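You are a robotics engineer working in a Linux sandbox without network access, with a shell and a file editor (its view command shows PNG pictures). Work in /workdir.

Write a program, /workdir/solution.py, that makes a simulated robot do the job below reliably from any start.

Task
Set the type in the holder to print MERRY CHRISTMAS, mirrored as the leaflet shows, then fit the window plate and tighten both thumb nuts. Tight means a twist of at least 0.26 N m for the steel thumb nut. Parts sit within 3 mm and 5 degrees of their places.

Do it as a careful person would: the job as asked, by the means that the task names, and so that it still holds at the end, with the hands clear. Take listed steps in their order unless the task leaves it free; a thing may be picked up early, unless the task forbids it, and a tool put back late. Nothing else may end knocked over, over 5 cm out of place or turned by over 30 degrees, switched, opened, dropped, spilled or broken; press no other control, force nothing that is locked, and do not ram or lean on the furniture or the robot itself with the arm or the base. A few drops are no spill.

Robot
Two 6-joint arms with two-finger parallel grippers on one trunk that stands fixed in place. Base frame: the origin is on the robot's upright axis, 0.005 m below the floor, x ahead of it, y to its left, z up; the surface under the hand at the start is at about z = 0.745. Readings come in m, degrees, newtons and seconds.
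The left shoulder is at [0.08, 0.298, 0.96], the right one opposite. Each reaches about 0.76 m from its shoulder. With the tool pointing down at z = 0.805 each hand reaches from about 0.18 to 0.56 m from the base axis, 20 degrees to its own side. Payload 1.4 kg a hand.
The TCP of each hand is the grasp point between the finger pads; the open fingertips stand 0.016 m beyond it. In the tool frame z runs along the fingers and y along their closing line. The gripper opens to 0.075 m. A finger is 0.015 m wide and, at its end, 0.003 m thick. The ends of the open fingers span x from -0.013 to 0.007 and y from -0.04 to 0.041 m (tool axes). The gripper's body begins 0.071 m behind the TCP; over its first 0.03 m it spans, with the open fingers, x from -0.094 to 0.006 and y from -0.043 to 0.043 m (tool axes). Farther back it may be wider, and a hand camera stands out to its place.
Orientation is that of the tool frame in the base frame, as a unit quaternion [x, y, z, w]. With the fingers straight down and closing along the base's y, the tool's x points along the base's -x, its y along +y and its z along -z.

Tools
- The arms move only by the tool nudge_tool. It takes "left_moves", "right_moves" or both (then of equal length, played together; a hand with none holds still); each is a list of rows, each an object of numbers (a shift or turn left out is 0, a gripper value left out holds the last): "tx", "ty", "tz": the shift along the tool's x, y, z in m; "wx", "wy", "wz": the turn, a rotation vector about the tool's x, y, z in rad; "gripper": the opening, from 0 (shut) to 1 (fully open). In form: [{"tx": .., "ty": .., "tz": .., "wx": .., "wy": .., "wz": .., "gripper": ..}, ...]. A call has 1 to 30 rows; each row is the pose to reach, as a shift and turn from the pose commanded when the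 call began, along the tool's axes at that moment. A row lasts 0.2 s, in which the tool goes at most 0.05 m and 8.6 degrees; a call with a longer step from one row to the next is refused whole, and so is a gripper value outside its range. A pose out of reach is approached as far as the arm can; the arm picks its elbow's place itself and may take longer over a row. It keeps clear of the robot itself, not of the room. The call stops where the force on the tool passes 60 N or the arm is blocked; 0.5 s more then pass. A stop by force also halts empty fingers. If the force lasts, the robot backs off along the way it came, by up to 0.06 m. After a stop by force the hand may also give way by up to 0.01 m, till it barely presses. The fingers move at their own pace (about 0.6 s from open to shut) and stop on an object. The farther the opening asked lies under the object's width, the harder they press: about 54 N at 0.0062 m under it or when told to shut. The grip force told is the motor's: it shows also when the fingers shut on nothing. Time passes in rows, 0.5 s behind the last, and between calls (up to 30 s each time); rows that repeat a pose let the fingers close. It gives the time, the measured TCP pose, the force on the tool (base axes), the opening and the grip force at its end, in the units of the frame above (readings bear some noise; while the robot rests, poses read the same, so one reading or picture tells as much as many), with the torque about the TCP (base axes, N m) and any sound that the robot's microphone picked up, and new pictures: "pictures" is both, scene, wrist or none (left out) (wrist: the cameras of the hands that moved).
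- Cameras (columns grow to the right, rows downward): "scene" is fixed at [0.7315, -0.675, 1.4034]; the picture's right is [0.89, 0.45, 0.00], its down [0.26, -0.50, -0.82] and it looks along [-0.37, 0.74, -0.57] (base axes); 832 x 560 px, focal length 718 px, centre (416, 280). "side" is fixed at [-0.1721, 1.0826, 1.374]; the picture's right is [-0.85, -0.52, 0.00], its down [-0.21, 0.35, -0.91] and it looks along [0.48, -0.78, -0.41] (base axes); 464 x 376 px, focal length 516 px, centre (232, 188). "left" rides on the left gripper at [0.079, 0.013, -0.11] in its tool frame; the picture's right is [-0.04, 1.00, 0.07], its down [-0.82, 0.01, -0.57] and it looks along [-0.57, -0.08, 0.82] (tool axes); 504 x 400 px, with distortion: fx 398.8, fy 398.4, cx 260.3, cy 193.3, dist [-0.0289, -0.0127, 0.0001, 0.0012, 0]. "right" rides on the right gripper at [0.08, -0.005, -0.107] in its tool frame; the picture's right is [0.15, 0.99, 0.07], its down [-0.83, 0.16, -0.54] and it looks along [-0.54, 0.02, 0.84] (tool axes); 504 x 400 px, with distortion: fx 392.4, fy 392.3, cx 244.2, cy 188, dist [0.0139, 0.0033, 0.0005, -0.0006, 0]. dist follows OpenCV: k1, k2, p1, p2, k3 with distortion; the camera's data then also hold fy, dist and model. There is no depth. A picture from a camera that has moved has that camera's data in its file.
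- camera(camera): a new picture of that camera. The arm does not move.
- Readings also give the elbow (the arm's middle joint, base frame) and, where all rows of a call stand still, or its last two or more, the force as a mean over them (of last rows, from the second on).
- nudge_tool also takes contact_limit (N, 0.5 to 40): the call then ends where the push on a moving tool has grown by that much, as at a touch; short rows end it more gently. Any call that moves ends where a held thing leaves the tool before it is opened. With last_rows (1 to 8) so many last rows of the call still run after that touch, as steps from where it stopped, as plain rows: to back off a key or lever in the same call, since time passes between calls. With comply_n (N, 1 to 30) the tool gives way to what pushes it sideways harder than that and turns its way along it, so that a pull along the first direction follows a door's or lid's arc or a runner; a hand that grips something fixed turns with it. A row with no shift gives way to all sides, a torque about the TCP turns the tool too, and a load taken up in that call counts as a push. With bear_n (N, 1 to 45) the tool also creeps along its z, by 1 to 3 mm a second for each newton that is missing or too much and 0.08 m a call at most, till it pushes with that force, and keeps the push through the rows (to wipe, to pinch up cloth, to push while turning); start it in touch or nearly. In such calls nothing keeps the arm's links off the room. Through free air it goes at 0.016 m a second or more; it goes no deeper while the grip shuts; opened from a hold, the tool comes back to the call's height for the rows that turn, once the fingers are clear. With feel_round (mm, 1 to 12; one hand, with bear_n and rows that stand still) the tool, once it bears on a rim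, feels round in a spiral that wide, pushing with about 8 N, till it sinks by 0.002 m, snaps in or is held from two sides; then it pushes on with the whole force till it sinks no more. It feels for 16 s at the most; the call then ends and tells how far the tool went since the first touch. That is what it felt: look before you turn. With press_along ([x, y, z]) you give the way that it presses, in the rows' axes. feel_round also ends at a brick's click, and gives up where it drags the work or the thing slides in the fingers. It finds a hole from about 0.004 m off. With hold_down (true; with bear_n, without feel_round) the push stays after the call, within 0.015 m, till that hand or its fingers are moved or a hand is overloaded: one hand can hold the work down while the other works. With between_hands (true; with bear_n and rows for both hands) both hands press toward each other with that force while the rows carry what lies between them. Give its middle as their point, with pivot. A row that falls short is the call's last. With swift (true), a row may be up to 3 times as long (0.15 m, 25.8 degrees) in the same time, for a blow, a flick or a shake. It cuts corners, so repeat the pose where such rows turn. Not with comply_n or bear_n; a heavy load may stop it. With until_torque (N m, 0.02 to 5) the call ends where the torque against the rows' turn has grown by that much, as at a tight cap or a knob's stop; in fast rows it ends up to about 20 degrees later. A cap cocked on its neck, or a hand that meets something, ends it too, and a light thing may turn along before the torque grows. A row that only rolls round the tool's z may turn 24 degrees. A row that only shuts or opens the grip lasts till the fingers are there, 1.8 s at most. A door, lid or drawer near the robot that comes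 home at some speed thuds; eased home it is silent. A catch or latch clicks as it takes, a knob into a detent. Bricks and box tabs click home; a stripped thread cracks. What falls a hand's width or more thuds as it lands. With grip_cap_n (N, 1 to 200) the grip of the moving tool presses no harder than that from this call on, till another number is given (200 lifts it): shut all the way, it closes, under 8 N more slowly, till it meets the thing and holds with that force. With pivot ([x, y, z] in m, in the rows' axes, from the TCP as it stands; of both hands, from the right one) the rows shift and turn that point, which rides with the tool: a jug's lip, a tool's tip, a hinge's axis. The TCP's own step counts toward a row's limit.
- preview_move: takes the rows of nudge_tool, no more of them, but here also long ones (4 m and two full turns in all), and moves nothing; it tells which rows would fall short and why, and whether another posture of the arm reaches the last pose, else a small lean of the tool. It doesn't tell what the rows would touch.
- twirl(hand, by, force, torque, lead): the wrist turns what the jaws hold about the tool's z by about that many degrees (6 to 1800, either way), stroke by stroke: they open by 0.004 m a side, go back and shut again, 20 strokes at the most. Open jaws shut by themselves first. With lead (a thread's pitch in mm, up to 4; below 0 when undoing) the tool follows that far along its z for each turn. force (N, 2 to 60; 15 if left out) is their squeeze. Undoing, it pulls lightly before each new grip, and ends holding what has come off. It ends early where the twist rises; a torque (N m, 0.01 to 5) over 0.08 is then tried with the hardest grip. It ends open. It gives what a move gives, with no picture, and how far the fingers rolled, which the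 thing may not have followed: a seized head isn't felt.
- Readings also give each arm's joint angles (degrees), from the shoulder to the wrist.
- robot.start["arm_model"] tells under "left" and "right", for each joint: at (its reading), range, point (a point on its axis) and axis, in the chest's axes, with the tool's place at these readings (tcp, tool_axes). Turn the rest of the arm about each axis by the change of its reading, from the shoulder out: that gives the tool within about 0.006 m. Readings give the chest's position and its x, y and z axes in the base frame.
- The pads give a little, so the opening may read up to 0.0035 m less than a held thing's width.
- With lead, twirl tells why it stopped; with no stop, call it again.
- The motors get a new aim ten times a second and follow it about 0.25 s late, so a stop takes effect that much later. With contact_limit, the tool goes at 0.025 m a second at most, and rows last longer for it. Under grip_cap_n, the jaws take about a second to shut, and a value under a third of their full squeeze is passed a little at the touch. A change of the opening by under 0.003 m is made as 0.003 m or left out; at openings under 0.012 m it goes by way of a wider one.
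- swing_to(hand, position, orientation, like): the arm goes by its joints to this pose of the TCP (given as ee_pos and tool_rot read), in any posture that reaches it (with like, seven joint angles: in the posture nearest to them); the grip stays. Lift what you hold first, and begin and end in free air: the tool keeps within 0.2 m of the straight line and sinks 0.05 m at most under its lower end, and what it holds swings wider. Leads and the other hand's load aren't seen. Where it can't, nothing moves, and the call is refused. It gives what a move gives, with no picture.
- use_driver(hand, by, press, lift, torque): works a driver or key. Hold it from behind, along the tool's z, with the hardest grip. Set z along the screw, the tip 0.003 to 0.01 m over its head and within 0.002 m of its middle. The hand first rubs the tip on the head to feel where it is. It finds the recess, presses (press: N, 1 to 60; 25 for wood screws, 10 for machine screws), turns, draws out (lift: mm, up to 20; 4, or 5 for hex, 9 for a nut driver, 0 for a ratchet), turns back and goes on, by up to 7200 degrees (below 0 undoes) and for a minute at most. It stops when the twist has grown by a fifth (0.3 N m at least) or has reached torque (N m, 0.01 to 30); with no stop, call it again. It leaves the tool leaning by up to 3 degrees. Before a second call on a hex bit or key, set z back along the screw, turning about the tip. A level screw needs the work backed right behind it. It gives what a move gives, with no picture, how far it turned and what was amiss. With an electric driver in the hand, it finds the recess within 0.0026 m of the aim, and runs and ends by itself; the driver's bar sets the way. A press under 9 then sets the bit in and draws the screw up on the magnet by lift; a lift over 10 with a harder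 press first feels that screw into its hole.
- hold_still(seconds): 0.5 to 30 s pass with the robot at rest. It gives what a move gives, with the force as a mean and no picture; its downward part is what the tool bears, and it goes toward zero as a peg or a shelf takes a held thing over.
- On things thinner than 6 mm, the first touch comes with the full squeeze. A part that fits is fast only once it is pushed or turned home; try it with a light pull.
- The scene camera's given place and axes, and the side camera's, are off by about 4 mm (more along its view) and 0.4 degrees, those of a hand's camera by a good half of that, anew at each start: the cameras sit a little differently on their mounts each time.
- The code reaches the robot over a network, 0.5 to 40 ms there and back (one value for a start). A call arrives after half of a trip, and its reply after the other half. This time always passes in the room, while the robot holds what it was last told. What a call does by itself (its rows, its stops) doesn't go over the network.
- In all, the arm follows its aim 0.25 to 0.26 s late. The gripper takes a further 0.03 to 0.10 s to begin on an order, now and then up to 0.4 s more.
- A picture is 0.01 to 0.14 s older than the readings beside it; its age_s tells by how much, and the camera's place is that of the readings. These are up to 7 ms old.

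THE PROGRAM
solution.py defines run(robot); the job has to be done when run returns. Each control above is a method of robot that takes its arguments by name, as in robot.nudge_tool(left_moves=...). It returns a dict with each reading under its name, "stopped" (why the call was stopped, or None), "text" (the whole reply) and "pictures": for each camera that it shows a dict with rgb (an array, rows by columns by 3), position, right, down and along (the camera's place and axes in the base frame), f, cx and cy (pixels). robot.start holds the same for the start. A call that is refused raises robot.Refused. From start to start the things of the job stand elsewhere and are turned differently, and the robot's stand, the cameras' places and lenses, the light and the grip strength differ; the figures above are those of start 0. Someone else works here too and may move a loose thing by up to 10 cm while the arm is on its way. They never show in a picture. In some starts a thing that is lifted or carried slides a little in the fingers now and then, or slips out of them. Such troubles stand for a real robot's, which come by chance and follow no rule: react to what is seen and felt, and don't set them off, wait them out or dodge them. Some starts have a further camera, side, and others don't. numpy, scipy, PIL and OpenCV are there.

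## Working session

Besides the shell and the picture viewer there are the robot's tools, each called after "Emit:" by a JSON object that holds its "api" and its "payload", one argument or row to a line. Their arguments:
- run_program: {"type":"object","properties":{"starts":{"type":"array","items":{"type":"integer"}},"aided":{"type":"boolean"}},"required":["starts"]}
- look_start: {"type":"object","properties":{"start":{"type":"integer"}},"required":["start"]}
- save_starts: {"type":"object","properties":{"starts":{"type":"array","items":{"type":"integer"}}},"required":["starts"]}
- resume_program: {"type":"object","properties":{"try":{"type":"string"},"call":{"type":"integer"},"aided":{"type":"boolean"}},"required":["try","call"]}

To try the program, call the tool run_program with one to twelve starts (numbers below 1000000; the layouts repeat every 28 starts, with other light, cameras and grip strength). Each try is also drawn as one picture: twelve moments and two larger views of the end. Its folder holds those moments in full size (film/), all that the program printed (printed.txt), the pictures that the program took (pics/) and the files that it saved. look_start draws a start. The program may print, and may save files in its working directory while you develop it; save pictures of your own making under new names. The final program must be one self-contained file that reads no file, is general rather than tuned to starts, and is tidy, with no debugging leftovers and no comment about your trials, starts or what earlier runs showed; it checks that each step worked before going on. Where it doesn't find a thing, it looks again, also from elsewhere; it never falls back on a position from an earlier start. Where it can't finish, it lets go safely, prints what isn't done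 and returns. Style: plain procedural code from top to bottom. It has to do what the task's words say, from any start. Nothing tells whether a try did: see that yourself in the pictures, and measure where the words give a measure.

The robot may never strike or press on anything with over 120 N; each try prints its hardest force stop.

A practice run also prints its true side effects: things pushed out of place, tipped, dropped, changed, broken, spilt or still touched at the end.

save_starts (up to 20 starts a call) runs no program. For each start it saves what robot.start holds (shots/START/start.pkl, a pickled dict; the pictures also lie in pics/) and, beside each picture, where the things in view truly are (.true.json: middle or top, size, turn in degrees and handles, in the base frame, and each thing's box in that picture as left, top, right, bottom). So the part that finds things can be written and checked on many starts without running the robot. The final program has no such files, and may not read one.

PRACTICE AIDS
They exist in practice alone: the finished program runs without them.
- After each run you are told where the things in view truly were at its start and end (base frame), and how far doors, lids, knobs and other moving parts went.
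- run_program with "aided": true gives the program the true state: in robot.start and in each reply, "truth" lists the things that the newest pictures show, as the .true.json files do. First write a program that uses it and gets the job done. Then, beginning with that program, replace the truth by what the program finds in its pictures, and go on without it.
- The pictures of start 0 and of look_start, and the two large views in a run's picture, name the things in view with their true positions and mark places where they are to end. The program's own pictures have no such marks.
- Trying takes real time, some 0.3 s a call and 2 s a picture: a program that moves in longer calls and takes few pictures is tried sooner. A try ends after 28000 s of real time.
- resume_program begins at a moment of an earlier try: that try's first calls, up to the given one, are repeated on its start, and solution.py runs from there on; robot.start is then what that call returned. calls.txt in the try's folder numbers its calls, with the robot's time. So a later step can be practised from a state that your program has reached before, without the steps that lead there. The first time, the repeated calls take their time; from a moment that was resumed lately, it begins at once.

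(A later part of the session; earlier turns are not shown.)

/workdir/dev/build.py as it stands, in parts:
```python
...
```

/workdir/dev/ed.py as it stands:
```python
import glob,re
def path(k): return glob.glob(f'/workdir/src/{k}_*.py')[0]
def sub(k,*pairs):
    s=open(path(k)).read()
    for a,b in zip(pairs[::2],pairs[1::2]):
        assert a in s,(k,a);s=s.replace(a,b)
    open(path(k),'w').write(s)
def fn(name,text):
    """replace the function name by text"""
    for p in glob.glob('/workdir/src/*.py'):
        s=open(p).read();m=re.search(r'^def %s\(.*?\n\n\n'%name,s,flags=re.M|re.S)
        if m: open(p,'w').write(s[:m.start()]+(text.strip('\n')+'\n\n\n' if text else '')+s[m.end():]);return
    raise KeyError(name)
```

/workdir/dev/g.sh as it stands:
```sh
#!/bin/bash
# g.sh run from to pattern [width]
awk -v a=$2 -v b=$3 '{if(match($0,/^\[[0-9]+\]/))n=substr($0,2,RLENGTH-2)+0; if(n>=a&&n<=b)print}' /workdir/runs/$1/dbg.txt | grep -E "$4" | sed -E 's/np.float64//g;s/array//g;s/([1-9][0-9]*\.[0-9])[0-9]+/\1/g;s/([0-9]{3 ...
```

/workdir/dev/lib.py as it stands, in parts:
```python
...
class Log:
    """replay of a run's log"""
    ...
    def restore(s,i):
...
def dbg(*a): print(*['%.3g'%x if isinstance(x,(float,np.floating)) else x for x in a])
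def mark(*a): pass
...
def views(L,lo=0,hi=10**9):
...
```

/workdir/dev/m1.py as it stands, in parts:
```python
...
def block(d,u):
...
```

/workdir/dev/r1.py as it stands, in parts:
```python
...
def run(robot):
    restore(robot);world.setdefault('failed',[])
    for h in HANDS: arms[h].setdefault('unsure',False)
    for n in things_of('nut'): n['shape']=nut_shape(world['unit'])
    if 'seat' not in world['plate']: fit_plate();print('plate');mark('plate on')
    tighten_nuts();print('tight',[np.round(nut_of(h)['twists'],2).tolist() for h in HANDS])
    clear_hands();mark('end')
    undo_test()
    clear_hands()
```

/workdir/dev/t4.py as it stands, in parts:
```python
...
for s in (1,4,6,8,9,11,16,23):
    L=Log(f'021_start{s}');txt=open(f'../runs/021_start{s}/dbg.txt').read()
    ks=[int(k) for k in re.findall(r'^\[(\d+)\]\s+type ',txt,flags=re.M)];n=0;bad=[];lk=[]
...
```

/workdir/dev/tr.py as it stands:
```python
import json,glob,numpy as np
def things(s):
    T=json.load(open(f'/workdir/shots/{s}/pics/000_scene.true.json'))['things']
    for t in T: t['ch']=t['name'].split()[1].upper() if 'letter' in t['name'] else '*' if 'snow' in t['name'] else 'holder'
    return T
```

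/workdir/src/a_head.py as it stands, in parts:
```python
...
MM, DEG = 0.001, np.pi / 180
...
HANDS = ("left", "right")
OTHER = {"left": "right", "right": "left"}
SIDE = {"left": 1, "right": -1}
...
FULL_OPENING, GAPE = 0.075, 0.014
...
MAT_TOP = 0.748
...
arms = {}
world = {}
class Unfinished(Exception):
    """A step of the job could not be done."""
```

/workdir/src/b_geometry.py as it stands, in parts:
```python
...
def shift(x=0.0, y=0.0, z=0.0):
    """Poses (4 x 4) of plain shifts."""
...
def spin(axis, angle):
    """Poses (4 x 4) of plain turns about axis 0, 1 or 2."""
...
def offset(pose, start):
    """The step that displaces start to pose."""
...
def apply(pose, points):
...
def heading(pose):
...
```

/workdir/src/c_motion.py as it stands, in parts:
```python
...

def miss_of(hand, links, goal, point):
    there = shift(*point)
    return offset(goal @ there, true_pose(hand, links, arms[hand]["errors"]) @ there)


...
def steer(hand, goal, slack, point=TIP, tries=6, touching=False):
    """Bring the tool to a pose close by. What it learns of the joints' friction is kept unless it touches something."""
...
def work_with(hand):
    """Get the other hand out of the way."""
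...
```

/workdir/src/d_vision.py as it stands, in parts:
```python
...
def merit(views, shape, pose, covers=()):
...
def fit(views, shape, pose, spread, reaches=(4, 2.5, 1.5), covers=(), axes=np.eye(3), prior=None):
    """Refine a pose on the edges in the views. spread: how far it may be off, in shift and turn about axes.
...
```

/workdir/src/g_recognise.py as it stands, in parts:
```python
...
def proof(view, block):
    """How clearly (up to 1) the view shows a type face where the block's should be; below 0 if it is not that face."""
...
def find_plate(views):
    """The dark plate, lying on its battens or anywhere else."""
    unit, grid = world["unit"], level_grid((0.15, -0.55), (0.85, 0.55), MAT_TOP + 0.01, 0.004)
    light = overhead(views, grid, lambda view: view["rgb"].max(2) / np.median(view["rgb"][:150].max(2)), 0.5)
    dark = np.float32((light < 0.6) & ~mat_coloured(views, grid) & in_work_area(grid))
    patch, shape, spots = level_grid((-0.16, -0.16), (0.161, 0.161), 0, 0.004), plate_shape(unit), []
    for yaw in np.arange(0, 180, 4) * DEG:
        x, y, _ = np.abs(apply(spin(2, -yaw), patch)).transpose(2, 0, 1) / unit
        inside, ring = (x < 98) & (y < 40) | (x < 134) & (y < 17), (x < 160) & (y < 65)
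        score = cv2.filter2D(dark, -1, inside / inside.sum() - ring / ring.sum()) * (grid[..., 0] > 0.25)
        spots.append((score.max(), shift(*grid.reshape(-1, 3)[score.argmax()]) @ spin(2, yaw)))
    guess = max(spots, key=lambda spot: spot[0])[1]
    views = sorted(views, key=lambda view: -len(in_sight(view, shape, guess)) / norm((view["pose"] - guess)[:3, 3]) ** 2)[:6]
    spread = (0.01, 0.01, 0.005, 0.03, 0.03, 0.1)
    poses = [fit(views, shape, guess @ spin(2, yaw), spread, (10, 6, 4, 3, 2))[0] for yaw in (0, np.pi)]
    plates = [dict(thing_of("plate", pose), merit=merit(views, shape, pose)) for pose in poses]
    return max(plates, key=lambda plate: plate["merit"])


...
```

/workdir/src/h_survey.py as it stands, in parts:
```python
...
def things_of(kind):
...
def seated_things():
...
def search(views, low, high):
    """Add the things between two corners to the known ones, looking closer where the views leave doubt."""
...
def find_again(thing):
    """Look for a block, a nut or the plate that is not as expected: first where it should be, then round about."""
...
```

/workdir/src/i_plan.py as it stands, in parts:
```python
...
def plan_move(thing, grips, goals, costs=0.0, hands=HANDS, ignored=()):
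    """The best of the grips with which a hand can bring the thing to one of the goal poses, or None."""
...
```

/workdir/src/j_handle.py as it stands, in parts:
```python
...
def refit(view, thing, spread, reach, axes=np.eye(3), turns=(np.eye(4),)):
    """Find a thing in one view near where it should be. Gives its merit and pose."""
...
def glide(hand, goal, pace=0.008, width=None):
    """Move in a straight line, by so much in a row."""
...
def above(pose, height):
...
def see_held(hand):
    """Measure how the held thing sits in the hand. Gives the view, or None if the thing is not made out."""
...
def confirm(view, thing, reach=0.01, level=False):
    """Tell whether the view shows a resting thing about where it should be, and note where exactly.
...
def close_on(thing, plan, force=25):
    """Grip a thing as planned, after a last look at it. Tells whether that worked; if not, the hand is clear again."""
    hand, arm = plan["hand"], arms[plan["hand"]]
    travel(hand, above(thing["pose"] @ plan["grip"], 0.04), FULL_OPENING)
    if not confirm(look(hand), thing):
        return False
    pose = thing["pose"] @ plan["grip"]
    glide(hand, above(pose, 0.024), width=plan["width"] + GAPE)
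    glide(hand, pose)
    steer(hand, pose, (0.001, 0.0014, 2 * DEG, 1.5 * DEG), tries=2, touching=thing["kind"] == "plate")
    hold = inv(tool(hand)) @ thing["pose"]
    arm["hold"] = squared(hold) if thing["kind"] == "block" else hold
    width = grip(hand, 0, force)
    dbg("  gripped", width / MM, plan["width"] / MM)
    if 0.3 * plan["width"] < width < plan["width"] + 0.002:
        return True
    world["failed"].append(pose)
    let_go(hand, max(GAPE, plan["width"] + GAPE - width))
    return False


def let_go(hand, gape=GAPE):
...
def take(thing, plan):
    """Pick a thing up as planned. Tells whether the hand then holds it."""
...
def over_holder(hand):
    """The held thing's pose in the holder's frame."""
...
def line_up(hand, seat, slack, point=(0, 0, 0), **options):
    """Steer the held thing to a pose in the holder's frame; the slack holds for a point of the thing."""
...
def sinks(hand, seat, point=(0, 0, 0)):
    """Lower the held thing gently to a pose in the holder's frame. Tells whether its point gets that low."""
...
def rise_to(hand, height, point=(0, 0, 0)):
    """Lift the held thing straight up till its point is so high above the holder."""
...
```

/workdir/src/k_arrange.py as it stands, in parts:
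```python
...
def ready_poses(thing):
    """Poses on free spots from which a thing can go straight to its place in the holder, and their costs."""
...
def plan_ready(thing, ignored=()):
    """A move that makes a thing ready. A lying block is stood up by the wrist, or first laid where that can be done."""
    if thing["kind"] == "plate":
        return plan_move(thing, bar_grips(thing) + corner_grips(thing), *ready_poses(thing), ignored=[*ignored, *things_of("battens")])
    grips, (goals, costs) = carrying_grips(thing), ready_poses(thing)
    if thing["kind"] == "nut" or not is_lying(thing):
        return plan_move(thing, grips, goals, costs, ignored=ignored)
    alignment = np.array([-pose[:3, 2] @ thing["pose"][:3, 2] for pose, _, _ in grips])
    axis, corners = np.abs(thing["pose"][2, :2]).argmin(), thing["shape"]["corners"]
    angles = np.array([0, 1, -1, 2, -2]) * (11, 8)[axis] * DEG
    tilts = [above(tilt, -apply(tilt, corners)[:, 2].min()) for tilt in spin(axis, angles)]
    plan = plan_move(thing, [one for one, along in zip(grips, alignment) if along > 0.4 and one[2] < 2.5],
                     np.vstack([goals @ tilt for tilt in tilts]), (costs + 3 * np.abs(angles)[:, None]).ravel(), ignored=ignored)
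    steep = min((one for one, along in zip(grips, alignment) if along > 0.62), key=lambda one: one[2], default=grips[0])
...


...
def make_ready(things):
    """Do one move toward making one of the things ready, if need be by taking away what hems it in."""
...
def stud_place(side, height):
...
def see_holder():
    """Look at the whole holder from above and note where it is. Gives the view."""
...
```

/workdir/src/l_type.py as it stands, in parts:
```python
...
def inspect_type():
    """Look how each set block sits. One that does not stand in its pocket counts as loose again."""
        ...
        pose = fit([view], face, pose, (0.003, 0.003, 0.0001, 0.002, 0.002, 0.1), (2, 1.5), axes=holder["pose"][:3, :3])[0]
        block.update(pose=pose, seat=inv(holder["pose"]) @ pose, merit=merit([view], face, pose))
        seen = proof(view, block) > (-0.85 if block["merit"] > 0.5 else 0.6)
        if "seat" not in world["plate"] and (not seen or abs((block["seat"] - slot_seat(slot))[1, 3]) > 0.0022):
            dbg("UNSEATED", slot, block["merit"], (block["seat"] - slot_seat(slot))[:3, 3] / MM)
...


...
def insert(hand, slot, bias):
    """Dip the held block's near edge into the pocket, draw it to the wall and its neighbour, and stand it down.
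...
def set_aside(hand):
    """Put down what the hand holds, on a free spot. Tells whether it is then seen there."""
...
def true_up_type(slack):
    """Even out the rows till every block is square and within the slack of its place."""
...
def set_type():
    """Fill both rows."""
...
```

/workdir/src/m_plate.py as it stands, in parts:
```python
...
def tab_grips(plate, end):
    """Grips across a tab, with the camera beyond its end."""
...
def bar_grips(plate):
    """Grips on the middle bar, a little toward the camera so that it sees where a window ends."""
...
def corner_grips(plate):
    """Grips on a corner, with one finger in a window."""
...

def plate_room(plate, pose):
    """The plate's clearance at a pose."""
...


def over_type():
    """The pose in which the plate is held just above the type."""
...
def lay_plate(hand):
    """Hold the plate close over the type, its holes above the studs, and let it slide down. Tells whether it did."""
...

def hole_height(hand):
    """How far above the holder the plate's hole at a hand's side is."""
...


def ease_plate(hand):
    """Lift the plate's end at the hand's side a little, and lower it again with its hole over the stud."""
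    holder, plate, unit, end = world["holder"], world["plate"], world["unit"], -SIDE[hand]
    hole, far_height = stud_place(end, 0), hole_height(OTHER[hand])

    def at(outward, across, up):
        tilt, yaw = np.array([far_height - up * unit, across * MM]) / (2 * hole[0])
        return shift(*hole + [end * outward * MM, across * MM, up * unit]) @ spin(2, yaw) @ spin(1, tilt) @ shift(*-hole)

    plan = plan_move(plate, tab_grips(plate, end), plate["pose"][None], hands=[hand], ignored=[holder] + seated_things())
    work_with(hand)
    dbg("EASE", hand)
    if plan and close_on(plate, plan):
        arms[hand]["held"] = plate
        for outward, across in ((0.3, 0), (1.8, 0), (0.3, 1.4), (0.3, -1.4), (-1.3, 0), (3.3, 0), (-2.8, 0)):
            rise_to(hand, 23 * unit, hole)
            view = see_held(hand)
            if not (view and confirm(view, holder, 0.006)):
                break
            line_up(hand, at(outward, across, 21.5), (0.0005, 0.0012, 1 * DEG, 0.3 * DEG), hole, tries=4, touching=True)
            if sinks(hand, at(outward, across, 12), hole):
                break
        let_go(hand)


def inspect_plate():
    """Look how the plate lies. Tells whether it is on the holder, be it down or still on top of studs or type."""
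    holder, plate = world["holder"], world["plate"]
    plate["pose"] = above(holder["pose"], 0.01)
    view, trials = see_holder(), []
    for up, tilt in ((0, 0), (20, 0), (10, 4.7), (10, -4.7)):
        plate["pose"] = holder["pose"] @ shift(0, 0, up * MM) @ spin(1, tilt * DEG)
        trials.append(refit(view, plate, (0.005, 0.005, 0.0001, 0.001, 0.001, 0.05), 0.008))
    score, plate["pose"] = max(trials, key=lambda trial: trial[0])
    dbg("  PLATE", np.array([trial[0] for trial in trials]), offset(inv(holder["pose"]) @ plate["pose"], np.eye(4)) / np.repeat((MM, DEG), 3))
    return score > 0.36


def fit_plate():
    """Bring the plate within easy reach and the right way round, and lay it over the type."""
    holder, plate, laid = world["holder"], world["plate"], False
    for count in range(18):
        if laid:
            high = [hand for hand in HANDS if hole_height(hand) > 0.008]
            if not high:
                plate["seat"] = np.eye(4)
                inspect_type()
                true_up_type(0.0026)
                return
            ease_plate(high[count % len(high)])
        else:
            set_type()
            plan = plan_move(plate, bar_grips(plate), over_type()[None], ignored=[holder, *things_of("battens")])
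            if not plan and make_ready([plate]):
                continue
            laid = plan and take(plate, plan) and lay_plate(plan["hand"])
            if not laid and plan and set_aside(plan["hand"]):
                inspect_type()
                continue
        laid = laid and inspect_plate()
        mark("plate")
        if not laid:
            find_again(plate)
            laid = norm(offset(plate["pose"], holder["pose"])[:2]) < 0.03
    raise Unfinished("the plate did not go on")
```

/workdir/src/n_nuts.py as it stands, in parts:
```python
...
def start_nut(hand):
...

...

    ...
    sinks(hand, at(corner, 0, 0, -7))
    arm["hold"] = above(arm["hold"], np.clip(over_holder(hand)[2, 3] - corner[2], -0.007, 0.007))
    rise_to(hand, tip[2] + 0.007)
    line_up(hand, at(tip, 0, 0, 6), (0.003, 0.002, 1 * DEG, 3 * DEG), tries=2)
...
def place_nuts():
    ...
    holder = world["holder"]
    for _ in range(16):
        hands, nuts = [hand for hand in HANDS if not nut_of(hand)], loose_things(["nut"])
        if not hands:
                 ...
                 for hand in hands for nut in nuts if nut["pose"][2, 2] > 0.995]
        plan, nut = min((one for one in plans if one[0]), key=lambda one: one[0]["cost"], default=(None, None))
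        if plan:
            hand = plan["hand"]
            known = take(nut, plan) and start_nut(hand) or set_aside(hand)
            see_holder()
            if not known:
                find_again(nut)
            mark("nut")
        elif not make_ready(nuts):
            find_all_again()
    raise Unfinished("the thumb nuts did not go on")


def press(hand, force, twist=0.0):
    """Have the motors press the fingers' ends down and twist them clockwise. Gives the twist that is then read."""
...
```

View /tmp/a.jpg

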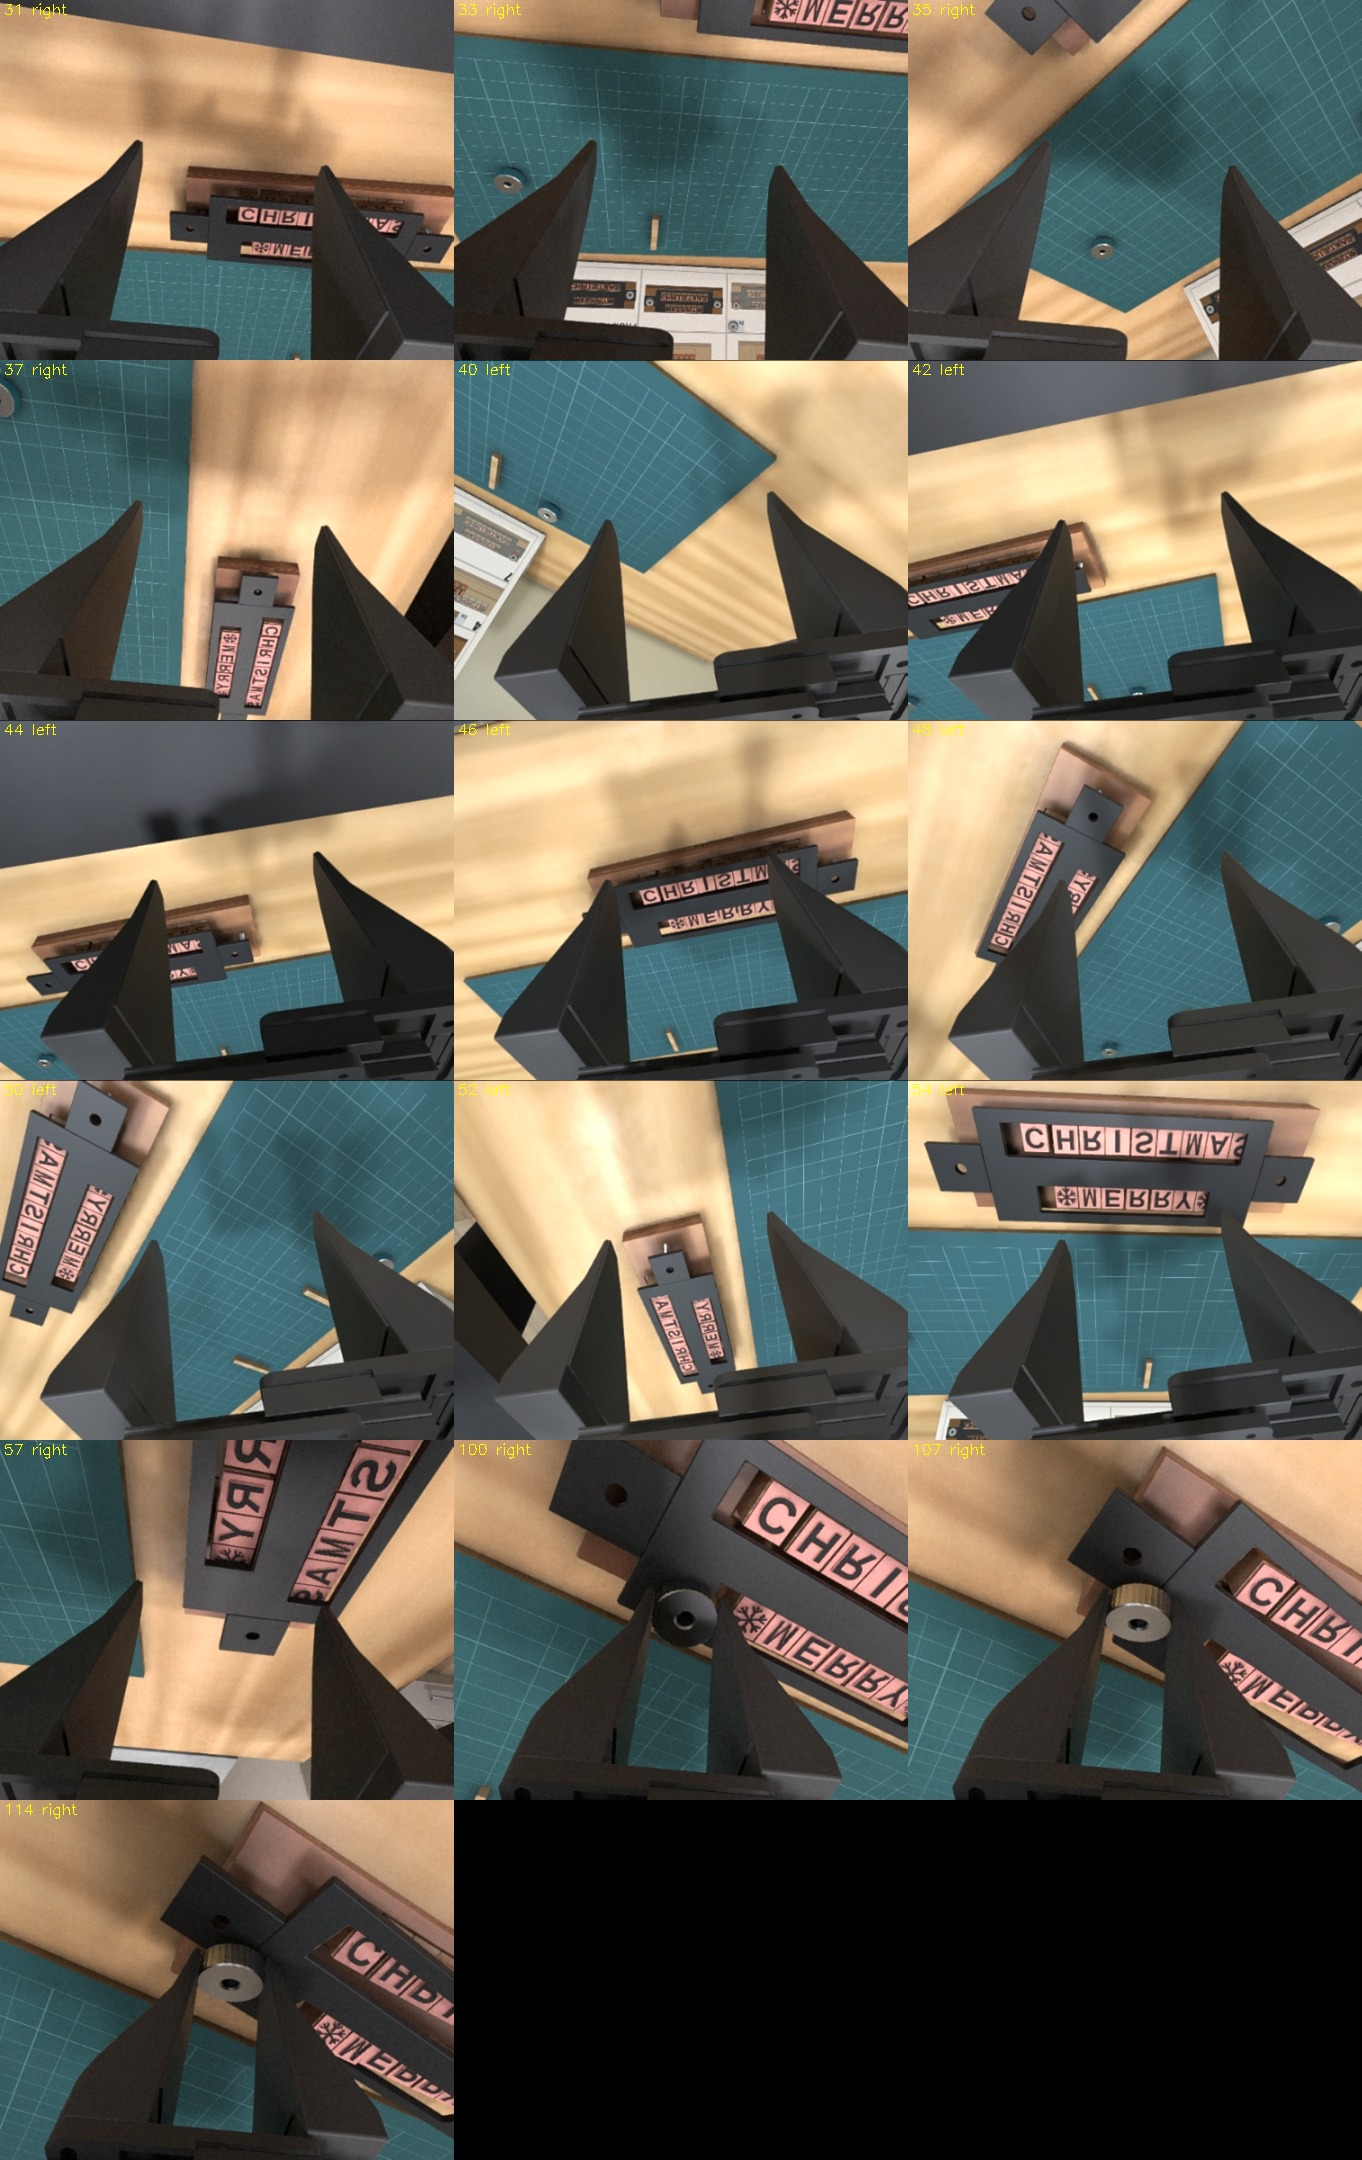

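```bash
cd /workdir/dev && cat jt.py; python jt.py 027_start9 18 26; python jt.py 027_start9 93 99; ./g.sh 026_start9 16 30 . 120
```

```text
"""jt.py run lo hi : aims and readings of the moving arm"""
from lib import *
L=Log(sys.argv[1]);lo,hi=int(sys.argv[2]),int(sys.argv[3]);k0=max(k for k in L.state if k<=lo);L.restore(k0)
print({h:(arms[h]['drag']/DEG).round(2).tolist() for h in HANDS})
for i in range(k0,hi):
    n,k,r=L.calls[i]
    if isinstance(r,str) or 'left_ee_pos' not in r: continue
    take_readings(r)
    if n=='swing_to': arms[k['hand']]['command']=pose_of(k['position'],Rotation.from_quat(k['orientation']).as_matrix())
    for h in HANDS:
        if h+'_moves' in k:
            Q=[inverse(h,arms[h]['command']@displaced(np.eye(4),np.array([w[a] for a in('tx','ty','tz','wx','wy','wz')]))) for w in k[h+'_moves']]
            arms[h]['command']=forward(h,Q[-1])
            if i>=lo: print(i,h[0],len(Q),'q',(arms[h]['q']/DEG).round(1),'lastpush',((Q[-2]-arms[h]['q'])/DEG).round(1),'F',r[h+'_wrist_force'],'Tz',r[h+'_ft_torque'][2],'w',round(r[h+'_gripper_width']*1e3,1),r[h+'_finger_force'],'tip',(apply(tool(h),TIP)/MM).round(1))
{'left': [[0.0, -0.14, 0.0, -0.08, -0.04, -0.03], [-0.01, -0.06, 0.0, -0.11, 0.05, -0.08]], 'right': [[0.0, -0.08, 0.0, -0.1, -0.02, 0.05], [0.0, -0.02, 0.03, -0.03, 0.03, 0.03]]}
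18 l 5 q [-16.1  61.9 -34.7 -27.1  -0.8 -25.2] lastpush [ 0.7  1.5  1.4 -1.3  0.3  0.3] F [-2.5, 0.6, -1.2] Tz -0.04 w 35.9 0.1 tip [501.9 188.6 773.6]
19 l 7 q [-15.9  63.8 -32.8 -30.9  -0.8 -25.2] lastpush [ 0.2  1.7  1.  -1.1  0.1  0.2] F [-7.8, 2.6, 0.1] Tz -0.02 w 35.9 0.1 tip [501.9 189.7 749.7]
20 l 3 q [-15.9  64.  -32.9 -30.4  -0.7 -25.1] lastpush [-0.   1.7  0.   0.4  1.4  1.1] F [-6.5, 1.9, -0.7] Tz 0.01 w 35.9 0.0 tip [500.  190.5 749.3]
21 l 3 q [-15.9  64.  -33.9 -30.6  -0.5 -25. ] lastpush [-0.  -0.4  0.9 -1.3  1.1  0.9] F [5.8, -1.4, -0.5] Tz 0.02 w 35.9 0.1 tip [506.  189.6 752.7]
22 l 3 q [-15.9  64.  -33.9 -30.3  -0.6 -25. ] lastpush [-0.  -0.4  0.9 -0.5  0.1 -0. ] F [-5.1, 0.4, 0.0] Tz -0.01 w 21.3 52.3 tip [505.3 189.9 752.6]
23 l 7 q [-16.1  61.1 -39.  -22.1  -0.6 -25.1] lastpush [ 0.1 -3.5 -0.3  0.6  0.2 -0. ] F [7.7, -2.1, -1.4] Tz -0.02 w 21.3 51.7 tip [505.  189.8 798.1]
24 l 16 q [-47.6  45.4 -12.7 -34.1  -2.4 -38.8] lastpush [ 0.4  0.5  1.4 -0.9  0.5  0.4] F [-0.4, -0.5, -0.4] Tz -0.05 w 0.0 40.6 tip [358.1   5.2 809.1]
{'left': [[0.0, -0.0, 0.0, -0.0, -0.0, -0.0], [-0.0, -0.0, 0.0, -0.0, 0.0, -0.0]], 'right': [[0.0, -0.0, 0.0, -0.0, -0.0, 0.0], [0.0, -0.0, 0.0, -0.0, 0.0, 0.0]]}
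93 r 5 q [  6.7  79.2 -67.7  -9.3   0.7 110.9] lastpush [-0.5  1.6 -3.1 -0.2 -0.2  0.7] F [6.9, 0.6, -2.4] Tz -0.02 w 41.6 0.3 tip [ 599.5 -273.5  763.1]
94 r 5 q [  6.9  79.4 -65.5 -13.4   0.6 111.1] lastpush [-0.4  2.2  0.7 -1.   0.2  0.6] F [-11.1, -1.3, 0.2] Tz 0.0 w 41.6 0.2 tip [ 606.5 -272.7  752.6]
95 r 3 q [  6.8  79.2 -63.9 -13.4   0.3 110.8] lastpush [ 0.1  2.4 -1.7  1.  -0.9 -1. ] F [3.5, 1.2, 0.1] Tz 0.07 w 41.6 0.1 tip [ 599.4 -274.3  746.7]
96 r 4 q [  6.7  78.4 -62.  -15.6   0.3 111.1] lastpush [ 0.  -1.9 -2.  -0.   1.1  0.9] F [7.6, 1.6, 0.7] Tz -0.03 w 41.6 0.1 tip [ 603.2 -273.6  746.6]
97 r 3 q [  6.8  78.4 -64.  -14.6   0.3 111.1] lastpush [-0.   0.3  0.   0.2  0.2 -0.1] F [3.6, 0.9, 0.5] Tz -0.02 w 27.0 24.7 tip [ 608.5 -273.2  755.2]
98 r 7 q [  6.9  76.6 -74.2  -5.2   0.3 110.7] lastpush [ 0.3  3.3  0.2  1.2 -0.2 -0.1] F [-3.4, -0.7, 2.4] Tz 0.01 w 27.0 24.2 tip [ 616.  -273.7  814.1]
[16] confirm plate 0.69 [2.5 3.0 -0.34 0.35 0.12 -0.5]
[16] MARK shunted
[16] TAKE plate None [512 183 749] left 0.09 to [356 0.83 788] lean 0.37
[19] confirm plate 0.63 [-1.6 -0.02 1.0 0. 0.27 0.11]
[21] steer [-0.24 1.3 -1.1 0.11 0.22 0.15]
[22] steer [-0.74 0.43 -1.0 0.03 0.18 0.05]
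[23] gripped 21.6 22
[26] held 0.60 [-2.7 0.01 0.75 -0.43 0.24 0.34]
[26] confirm holder 0.60 [1.4 1.7 0.04 0.05 -0.13 0.37]
[26] plate over [7.3 -6.0 39.7 -0.35 0.29 -1.5]
[26] steer [5.5 7.5 -8.8 -0.25 -0.35 1.5]
[27] steer [-1.2 1.1 -0.23 0.14 0. -0.17]
[28] steer [0.97 -0.64 -0.29 -0.14 -0.63 -0.16]
[29] steer [-0.39 0.7 -0.1 0.16 -0.35 0.04]
[30] steer [0.96 -0.67 -0.28 -0.14 -0.65 0.03]
```

```bash
cd /workdir && python - <<'E'
import sys,re;sys.path.insert(0,'dev')
from ed import *
s=open(path('n')).read();m=re.search(r'^def press\(.*?\n\n\n',s,flags=re.M|re.S);fn('press','')
sub('c','def miss_of(',m.group(0)+'def miss_of(')
sub('j','''    pose = thing["pose"] @ plan["grip"]
    glide(hand, above(pose, 0.024), width=plan["width"] + GAPE)
    glide(hand, pose)
    steer(hand, pose, (0.001, 0.0014, 2 * DEG, 1.5 * DEG), tries=2, touching=thing["kind"] == "plate")
''','''    flat = thing["kind"] == "plate" and thing["pose"][2, 3] < MAT_TOP + 0.005
    pose, slack = above(thing["pose"] @ plan["grip"], 0.002 * flat), np.array([0.001, 0.0014, 2 * DEG, 1.5 * DEG])
    glide(hand, above(pose, 0.024), width=plan["width"] + GAPE)
    glide(hand, pose)
    if not steer(hand, pose, slack, tries=2):
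        steer(hand, pose, slack * (2, 1.2, 2, 2), tries=3, touching=True)
    if flat:
        press(hand, 2.5)
''')
sub('g','''    spread = (0.01, 0.01, 0.005, 0.03, 0.03, 0.1)
    poses = [fit(views, shape, guess @ spin(2, yaw), spread, (10, 6, 4, 3, 2))[0] for yaw in (0, np.pi)]
''','''    spread = (0.01, 0.01, 0.008, 0.05, 0.05, 0.1)
    poses = [fit(views, shape, above(guess, up) @ spin(2, yaw), spread, (14, 10, 6, 4, 3, 2))[0]
             for yaw in (0, np.pi) for up in (-0.014, 0, 0.02, 0.033)]
''')
fn('inspect_plate','''
def inspect_plate():
    """Look how the plate lies. Tells whether it is on the holder, be it down or still on top of studs or type."""
    holder, plate, trials = world["holder"], world["plate"], []
    seat = inv(holder["pose"]) @ plate["pose"]
    seat = shift(*seat[:2, 3]) @ spin(2, heading(seat))
    plate["pose"] = above(holder["pose"] @ seat, 0.01)
    view = see_holder()
    for up, tilt in ((0, 0), (16.5, 0), (22, 0), (9, 4.3), (9, -4.3)):
        plate["pose"] = above(holder["pose"] @ seat, up * world["unit"]) @ spin(1, tilt * DEG)
        trials.append(refit(view, plate, (0.005, 0.005, 0.0001, 0.001, 0.001, 0.05), 0.016))
    score, plate["pose"] = max(trials, key=lambda trial: trial[0])
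    dbg("  PLATE", np.array([trial[0] for trial in trials]), offset(inv(holder["pose"]) @ plate["pose"], np.eye(4)) / np.repeat((MM, DEG), 3))
    return score > 0.4
''')
fn('hole_height','''
def hole_miss(hand):
    """How far the plate's hole at a hand's side is from the foot of its stud, in the holder's axes."""
    hole = stud_place(-SIDE[hand], 0)
    return apply(inv(world["holder"]["pose"]) @ world["plate"]["pose"], hole) - hole


def plate_is_laid():
    return all(norm(hole_miss(hand)[:2]) < 0.025 for hand in HANDS)
''')
fn('ease_plate','''
def ease_plate(hand):
    """Lift the plate's end at the hand's side a little, and lower it again with its hole over the stud."""
    holder, plate, unit, end = world["holder"], world["plate"], world["unit"], -SIDE[hand]
    hole, far = stud_place(end, 0), hole_miss(OTHER[hand])
    aims = [(0.3, 0), (1.8, 0), (0.3, 1.4), (0.3, -1.4), (-1.3, 0), (3.3, 0), (-2.8, 0)]

    def at(outward, across, up):
        tilt, yaw = np.array([far[2] - up * unit, across * MM - far[1]]) / (2 * hole[0])
        return shift(*hole + [end * outward * MM, across * MM, up * unit]) @ spin(2, yaw) @ spin(1, tilt) @ shift(*-hole)

    plan = plan_move(plate, tab_grips(plate, end), plate["pose"][None], hands=[hand], ignored=[holder] + seated_things())
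    work_with(hand)
    dbg("EASE", hand, hole_miss(hand) / MM, far / MM)
    if plan and close_on(plate, plan):
        arms[hand]["held"] = plate
        for outward, across in aims[:1 if abs(far[1]) > 0.003 else None]:
            rise_to(hand, 26 * unit, hole)
            view = see_held(hand)
            if not (view and confirm(view, holder, 0.006)):
                break
            line_up(hand, at(outward, across, 24), (0.0005, 0.0012, 1 * DEG, 0.3 * DEG), hole, tries=5, touching=True)
            if sinks(hand, at(outward, across, 11), hole):
                break
        let_go(hand)
''')
fn('fit_plate','''
def fit_plate():
    """Bring the plate within easy reach and the right way round, and lay it over the type."""
    holder, plate = world["holder"], world["plate"]
    for count in range(20):
        if plate_is_laid():
            high = [hand for hand in HANDS if hole_miss(hand)[2] > 0.008 or norm(hole_miss(hand)[:2]) > 0.004]
            if not high:
                plate["seat"] = np.eye(4)
                inspect_type()
                true_up_type(0.0026)
                return
            ease_plate(high[count % len(high)])
        else:
            set_type()
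            plan = plan_move(plate, bar_grips(plate), over_type()[None], ignored=beneath_plate())
            if not plan and make_ready([plate]):
                continue
            if plan and not (take(plate, plan) and lay_plate(plan["hand"])) and set_aside(plan["hand"]):
                inspect_type()
                continue
        mark("plate")
        if not (plate_is_laid() and inspect_plate()):
            find_again(plate)
            if plate_is_laid():
                inspect_plate()
    raise Unfinished("the plate did not go on")
''')
sub('m','def plate_room(','''def beneath_plate():
    """What the plate may be lying on."""
    return [world["holder"]] + seated_things() + things_of("battens")


def plate_room(''')
sub('k','''        return plan_move(thing, bar_grips(thing) + corner_grips(thing), *ready_poses(thing), ignored=[*ignored, *things_of("battens")])
''','''        grips = bar_grips(thing) + corner_grips(thing)
        return plan_move(thing, grips, *ready_poses(thing), ignored=[*ignored, *beneath_plate()])
''')
sub('n','''    arm["hold"] = above(arm["hold"], np.clip(over_holder(hand)[2, 3] - corner[2], -0.007, 0.007))
''','''    gap = over_holder(hand)[2, 3] - corner[2]
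    if gap > 0.009:
        del world["plate"]["seat"]
        return False
    arm["hold"] = above(arm["hold"], gap)
''','''        plan, nut = min((one for one in plans if one[0]), key=lambda one: one[0]["cost"], default=(None, None))
        if plan:
''','''        plan, nut = min((one for one in plans if one[0]), key=lambda one: one[0]["cost"], default=(None, None))
        if plan and plan["cost"] < 1 + count / 6:
''','    for _ in range(16):\n        hands, nuts','    for count in range(18):\n        hands, nuts','''            if not known:
                find_again(nut)
''','''            if not known:
                find_again(nut)
            if "seat" not in world["plate"]:
                inspect_plate()
                fit_plate()
''')
sub('l','''        block.update(pose=pose, seat=inv(holder["pose"]) @ pose, merit=merit([view], face, pose))
        seen = proof(view, block) > (-0.85 if block["merit"] > 0.5 else 0.6)
''','''        block["merit"] = merit([view], face, pose)
        seen = proof(view, dict(block, pose=pose)) > (-0.85 if block["merit"] > 0.5 else 0.6)
        if seen:
            block.update(pose=pose, seat=inv(holder["pose"]) @ pose)
''')
E
sed -i "s/if 'seat' not in world\['plate'\]: fit_plate()/if plate_is_laid() and not inspect_plate(): find_again(world['plate']);inspect_plate()\n    if 'seat' not in world['plate']: fit_plate()/" dev/r1.py
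cd dev && cat > t5.py <<'E'
from lib import *
import lib
L=Log('027_start9');L.restore(25);H=world['holder'];P=world['plate']
V=list(views(L,25,54));t=time.time();p=find_plate(V);print(time.time()-t,p['merit'],offset(inv(H['pose'])@p['pose'],np.eye(4))/np.repeat((MM,DEG),3))
print(plate_is_laid(),hole_miss('left')/MM,hole_miss('right')/MM)
v=list(views(L,54,55));lib.close_views=lambda *a:v
print(inspect_plate())
L=Log('026_start9');L.restore(46);v=list(views(L,45,46));print(inspect_plate())
for s in (1,4,6,8,9,11,16,23):
    L=Log(f'021_start{s}');ks=sorted(L.state);k=min(i for i in L.state if pickle.loads(L.state[i])[1]['things']);L.restore(k)
    V=list(views(L,ks[0],k));p=find_plate(V);print(s,len(V),p['merit'],world['plate']['merit'],offset(p['pose'],world['plate']['pose'])/np.repeat((MM,DEG),3),p['pose'][2,3])
E
python t5.py
```

```text
0.88299560546875 0.7040066717762583 [11.58  0.43 24.58  0.82  2.16  0.3 ]
True [ 5.67 -0.11 42.64] [ 5.64 -3.49 44.14]
sight 0.587 [ 1.05  1.27 -0.71  0.24  0.36 -0.03]
  PLATE [0.45 0.7  0.64 0.43 0.5 ] [10.07  2.78 17.76  0.02 -0.   -0.5 ]
True
sight 0.716 [-0.89 -0.16 -1.54 -0.03  0.02 -0.17]
  PLATE [0.57 0.33 0.37 0.5  0.46] [-0.36 -0.81  0.04  0.02  0.01  0.02]
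True
1 57 0.6180810657722049 0.670549188036005 [ 0.3  -1.18 -0.67  0.37  0.13  0.06] 0.7591767338878471
4 51 0.6376284688238811 0.6843393931997821 [ 0.37  0.63  0.46 -0.75 -0.33 -0.56] 0.7570767639009233
6 58 0.5786546585435889 0.585304890597429 [-0.1  -3.19 -0.62 -1.24 -0.23 -0.9 ] 0.7589011591445444
8 49 0.6616486561290761 0.6796034740992141 [ 0.36  0.02  0.64 -0.69  0.08 -0.98] 0.7578791128566225
9 49 0.663108551702006 0.6684241346230771 [ 1.29  0.28 -0.67 -0.48 -0.03 -0.48] 0.7566864250975358
11 46 0.6672105266707221 0.6376164854035234 [ 2.84  0.29 -2.72 -0.68 -0.44 -0.45] 0.7570893185224808
16 43 0.6853997781272952 0.6545534283021188 [ 0.25  0.71 -0.27 -0.17 -0.11 -0.14] 0.7557741244424167
23 59 0.5739620518782174 0.6202366933727529 [-1.97  0.41  3.41  0.13  0.57  0.27] 0.7591965525239546
```

```bash
cd /workdir && python dev/build.py dev/r1.py state=027_start9:25; python dev/names.py
```

```text
2498 lines
unused globals: []
unused locals fit_plate {'holder'}
unused locals undo_test {'first'}
long lines: 2
```

Emit:
{"api": "resume_program", "payload": {
  "try": "027_start9",
  "call": 732,
  "aided": true
}}

```text
start 9: the program ran to its end; ended at 2557 s after 622 calls; force stops 0; side effects: none; picture: runs/028_start9/film.png
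truly, at the start (base frame, m): wooden type holder middle [0.556, -0.048, 0.765], turned -76.0 degrees; snowflake type block middle [0.404, 0.205, 0.746], turned -151.0 degrees; letter m type block middle [0.416, 0.086, 0.752], turned -136.0 degrees; letter e type block middle [0.737, -0.304, 0.76], turned -89.0 degrees; letter r type block middle [0.664, 0.261, 0.76], turned 142.0 degrees; letter r type block middle [0.544, 0.153, 0.76], turned 74.0 degrees; letter y type block middle [0.593, -0.212, 0.76], turned -109.0 degrees; snowflake type block middle [0.398, 0.314, 0.752], turned -49.0 degrees; letter c type block middle [0.469, 0.097, 0.76], turned 121.0 degrees; letter h type block middle [0.421, -0.047, 0.752], turned -171.0 degrees; letter r type block middle [0.307, 0.227, 0.752], turned -24.0 degrees; letter i type block middle [0.401, -0.223, 0.752], turned -36.0 degrees; letter s type block middle [0.412, 0.033, 0.752], turned -110.0 degrees; letter t type block middle [0.391, -0.368, 0.752], turned -10.0 degrees; letter m type block middle [0.503, 0.326, 0.752], turned -53.0 degrees; letter a type block middle [0.489, -0.129, 0.76], turned -172.0 degrees
truly, at the end (base frame, m): wooden type holder middle [0.365, 0.017, 0.757], turned -90.0 degrees; snowflake type block middle [0.387, 0.071, 0.766], turned 90.0 degrees; letter m type block middle [0.343, 0.053, 0.766], turned -90.0 degrees; letter e type block middle [0.388, -0.003, 0.766], turned -90.0 degrees; letter r type block middle [0.388, 0.016, 0.766], turned -90.0 degrees; letter r type block middle [0.343, -0.022, 0.766], turned -90.0 degrees; letter y type block middle [0.388, 0.052, 0.766], turned -90.0 degrees; snowflake type block middle [0.388, -0.04, 0.766], turned -90.0 degrees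; letter c type block middle [0.343, -0.058, 0.766], turned -90.0 degrees; letter h type block middle [0.343, -0.04, 0.766], turned 90.0 degrees; letter r type block middle [0.388, 0.034, 0.766], turned -90.0 degrees; letter i type block middle [0.343, -0.003, 0.766], turned 91.0 degrees; letter s type block middle [0.342, 0.09, 0.766], turned -90.0 degrees; letter t type block middle [0.343, 0.035, 0.766], turned -90.0 degrees; letter m type block middle [0.388, -0.021, 0.766], turned -90.0 degrees; letter a type block middle [0.342, 0.071, 0.766], turned -90.0 degrees
plate
tight [[0.63, 0.72], [0.59, 0.68, 0.44, 0.63]]
undo left 4:0.59 9:0.54 14:0.53 19:0.53 24:0.48 30:0.49 35:0.41 41:0.33 48:0.21 56:0.19
undo right 4:0.59 9:0.54 14:0.49 19:0.34 24:0.58 29:0.61 34:0.54 40:0.46 46:0.38 53:0.29 60:0.22 68:0.17
real 2527 cpu 15
```

```bash
cd /workdir; dev/g.sh 028_start9 0 9999 "EASE|PLATE|twist|standing|STOPPED|NUT|MARK|sinks|TAKE|SHIFT" 130 | head -110; dev/g.sh 028_start9 0 9999 "part" 130 | awk '{printf "%s ",$3}'
```

```text
[4] PLATE [0.4 0.61 0.71 0.41 0.4] [7.5 -2.4 23.4 0.02 0. -1.5]
[4] EASE left [7.6 0.8 23.4] [7.5 -5.6 23.4]
[13] MARK plate
[15] PLATE [0.39 0.58 0.68 0.41 0.45] [5.7 -3.9 23.4 0.01 -0. -1.4]
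[16] EASE right [5.7 -7.0 23.4] [5.8 -0.83 23.4]
[32] sinks [-5.0 2.2 1.8]
[34] MARK plate
[36] PLATE [0.29 0.48 0.41 0.31 0.42] [0.11 -3.9 17.5 -0.03 0.01 -1.4]
[37] EASE left [0.14 -0.84 17.6] [0.07 -7.0 17.5]
[47] MARK plate
[49] PLATE [0.21 0.29 0.49 0.65 0.31] [-0.53 -0.29 9.6 0. 4.3 0.81]
[49] EASE left [-0.17 -2.0 18.8] [-0.89 1.4 0.34]
[59] MARK plate
[61] PLATE [0.42 0.38 0.49 0.65 0.33] [0.46 -0.49 9.6 0.02 4.2 0.56]
[61] EASE left [0.81 -1.6 18.8] [0.11 0.7 0.44]
[72] MARK plate
[74] PLATE [0.39 0.38 0.5 0.64 0.34] [0.97 -0.54 9.7 0.03 4.2 0.53]
[74] EASE left [1.3 -1.6 18.8] [0.62 0.6 0.52]
[88] sinks [3.9 1.0 -2.4]
[90] MARK plate
[92] PLATE [0.57 0.35 0.4 0.51 0.29] [-0.61 0.04 0.08 0.01 0.01 0.17]
[94] SHIFT (1, 2) 2.7 0.6
[108] MARK plate on
[108] TAKE nut None [688 135 755] left 0.55 to [400 400 740] lean 45
[121] MARK shunted
[121] TAKE nut None [407 401 746] left 0.00 to [350 126 778] lean 0
[131] sinks [1.2 1.6 7.5]
[139] sinks [-0.34 0.64 8.6]
[144] sinks [0.29 1.4 1.5]
[149] MARK nut
[149] TAKE nut None [603 -272 754] right 0.24 to [380 -320 740] lean 20
[162] MARK shunted
[162] TAKE nut None [380 -317 746] right 0.00 to [366 -117 780] lean 0
[173] sinks [-1.7 -0.1 7.5]
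[181] sinks [-0.4 1.2 0.83]
[186] MARK nut
[194] standing left [1.3 0.43 0.22]
[200] standing right [-0.26 -0.07 -1.3]
[310] twist [0.36 0.44] 29.6 26.8 [357 129 769] [372 -114 765]
[311] twist [0.44 0.5] 24.9 26.8 [357 129 769] [372 -114 765]
[312] twist [0.5 0.54] 20.5 26.8 [357 129 768] [372 -114 765]
[313] twist [0.54 0.49] 15.5 26.8 [358 129 768] [372 -114 765]
[314] twist [0.49 0.46] 10.6 26.8 [358 129 768] [372 -114 765]
[315] twist [0.46 0.51] 5.6 26.8 [357 129 768] [372 -114 765]
[316] twist [0.51 0.63] 1.5 26.8 [356 129 768] [372 -114 765]
[317] twist [0.63 0.67] -2.5 26.8 [356 129 768] [372 -114 765]
[429] twist [0.31 0.39] 91.7 26.8 [367 -110 770] [360 131 765]
[430] twist [0.39 0.49] 86.6 26.8 [367 -111 769] [360 131 765]
[431] twist [0.49 0.54] 82 26.8 [367 -111 769] [360 131 765]
[432] twist [0.54 0.56] 77.8 26.8 [367 -111 769] [360 131 765]
[433] twist [0.56 0.6] 73.7 26.8 [367 -111 769] [360 131 765]
[434] twist [0.6 0.6] 69.2 26.8 [367 -111 769] [360 131 765]
[435] twist [0.6 0.52] 64 26.8 [367 -111 769] [360 131 765]
[436] twist [0.52 0.47] 58.3 26.8 [367 -111 768] [360 131 765]
[437] twist [0.47 0.6] 53.5 26.5 [368 -110 768] [360 131 765]
[438] twist [0.6 0.59] 48.4 26.5 [368 -110 768] [360 131 765]
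[449] twist [0.54 0.39] 92.6 26.8 [366 -109 770] [360 131 765]
[450] twist [0.39 0.54] 88 26.5 [366 -109 769] [360 131 765]
[451] twist [0.54 0.56] 83.5 26.5 [366 -109 769] [360 131 765]
[452] twist [0.56 0.47] 78.5 26.8 [366 -109 769] [361 131 765]
[453] twist [0.47 0.51] 73.5 26.8 [366 -109 768] [361 131 765]
[454] twist [0.51 0.68] 69.2 26.8 [366 -110 768] [361 131 765]
[455] twist [0.68 0.69] 65.3 26.8 [366 -110 768] [361 131 765]
[472] twist [0.54 0.66] 32.4 26.5 [362 130 768] [364 -111 765]
[473] twist [0.66 0.6] 28.3 26.5 [361 129 767] [364 -111 765]
[474] twist [0.6 0.51] 23.8 26.8 [360 129 767] [364 -111 765]
[475] twist [0.51 0.42] 18.9 26.8 [359 129 767] [364 -111 765]
[476] twist [0.42 0.72] 15.4 26.8 [359 129 768] [364 -111 765]
[477] twist [0.72 0.72] 12.2 27 [358 129 767] [364 -111 765]
[494] twist [0.6 0.5] 94.6 26.8 [363 -109 770] [364 131 765]
[495] twist [0.5 0.41] 89.5 26.8 [363 -109 770] [364 131 765]
[496] twist [0.41 0.52] 84.6 26.8 [364 -109 769] [364 131 765]
[497] twist [0.52 0.6] 80.6 26.8 [364 -109 769] [364 131 765]
[498] twist [0.6 0.57] 75.8 26.8 [364 -109 769] [364 131 765]
[499] twist [0.57 0.46] 70.4 26.8 [364 -108 769] [364 131 765]
[500] twist [0.46 0.59] 66 26.8 [364 -109 768] [364 131 765]
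[501] twist [0.59 0.66] 62.1 26.8 [364 -109 768] [364 131 765]
[502] twist [0.66 0.58] 57.5 26.8 [364 -110 768] [364 131 765]
[503] twist [0.58 0.44] 51.9 26.8 [363 -110 768] [364 131 765]
[514] twist [0.63 0.64] 95.2 26.8 [362 -109 770] [364 131 765]
[520] MARK screwed
[532] MARK end
[537] NUT left 0.68 [0.5 -1. 0.5]
[540] NUT right 0.64 [-1. 1. 2.]
[549] standing left [0.1 0.56 -2.0]
[557] standing right [0.16 -0.28 -1.6]
-0.62 -0.73 -0.68 -0.83 -0.99 -0.69 -0.78 -1.0 -0.77 -0.67 -0.90 -1.0 -0.72 -0.74 -0.81 -0.92 -0.70 -0.75 -0.87 -0.70 -0.70 -0.59 -0.80 -0.91 -0.79 -0.75 -0.63 -0.93 -0.79 -0.52 -0.61 -0.91 -0.80 -0.60 -0.65 -0.75 -0.75 -0.64 -0.88 -1.0 -0.70 -0.71 -0.60 -0.78 -0.82 -0.75 -0.77 -0.97 -0.72 0.42 -1.1 -0.86 -0.99 -1.3 -0.71 -0.77 -0.74 -1.0 -0.71 -0.88 -0.88 -1.2 -0.84 -0.73 -0.85 -1.0 -0.85 -0.73 -0.82 -1.0 -0.83 -0.70 -0.81 -1.0 -0.84 -0.90 -0.91 -1.1 -0.78 -0.85 -0.74 -1.2 -0.69 -0.83 -0.65 -1.0 -0.80 -0.73 -0.94 -1.1 -0.83 -0.70 -0.78 -1.2 -0.83 -0.75 -0.85 -1.1 -0.63 -0.17 
```

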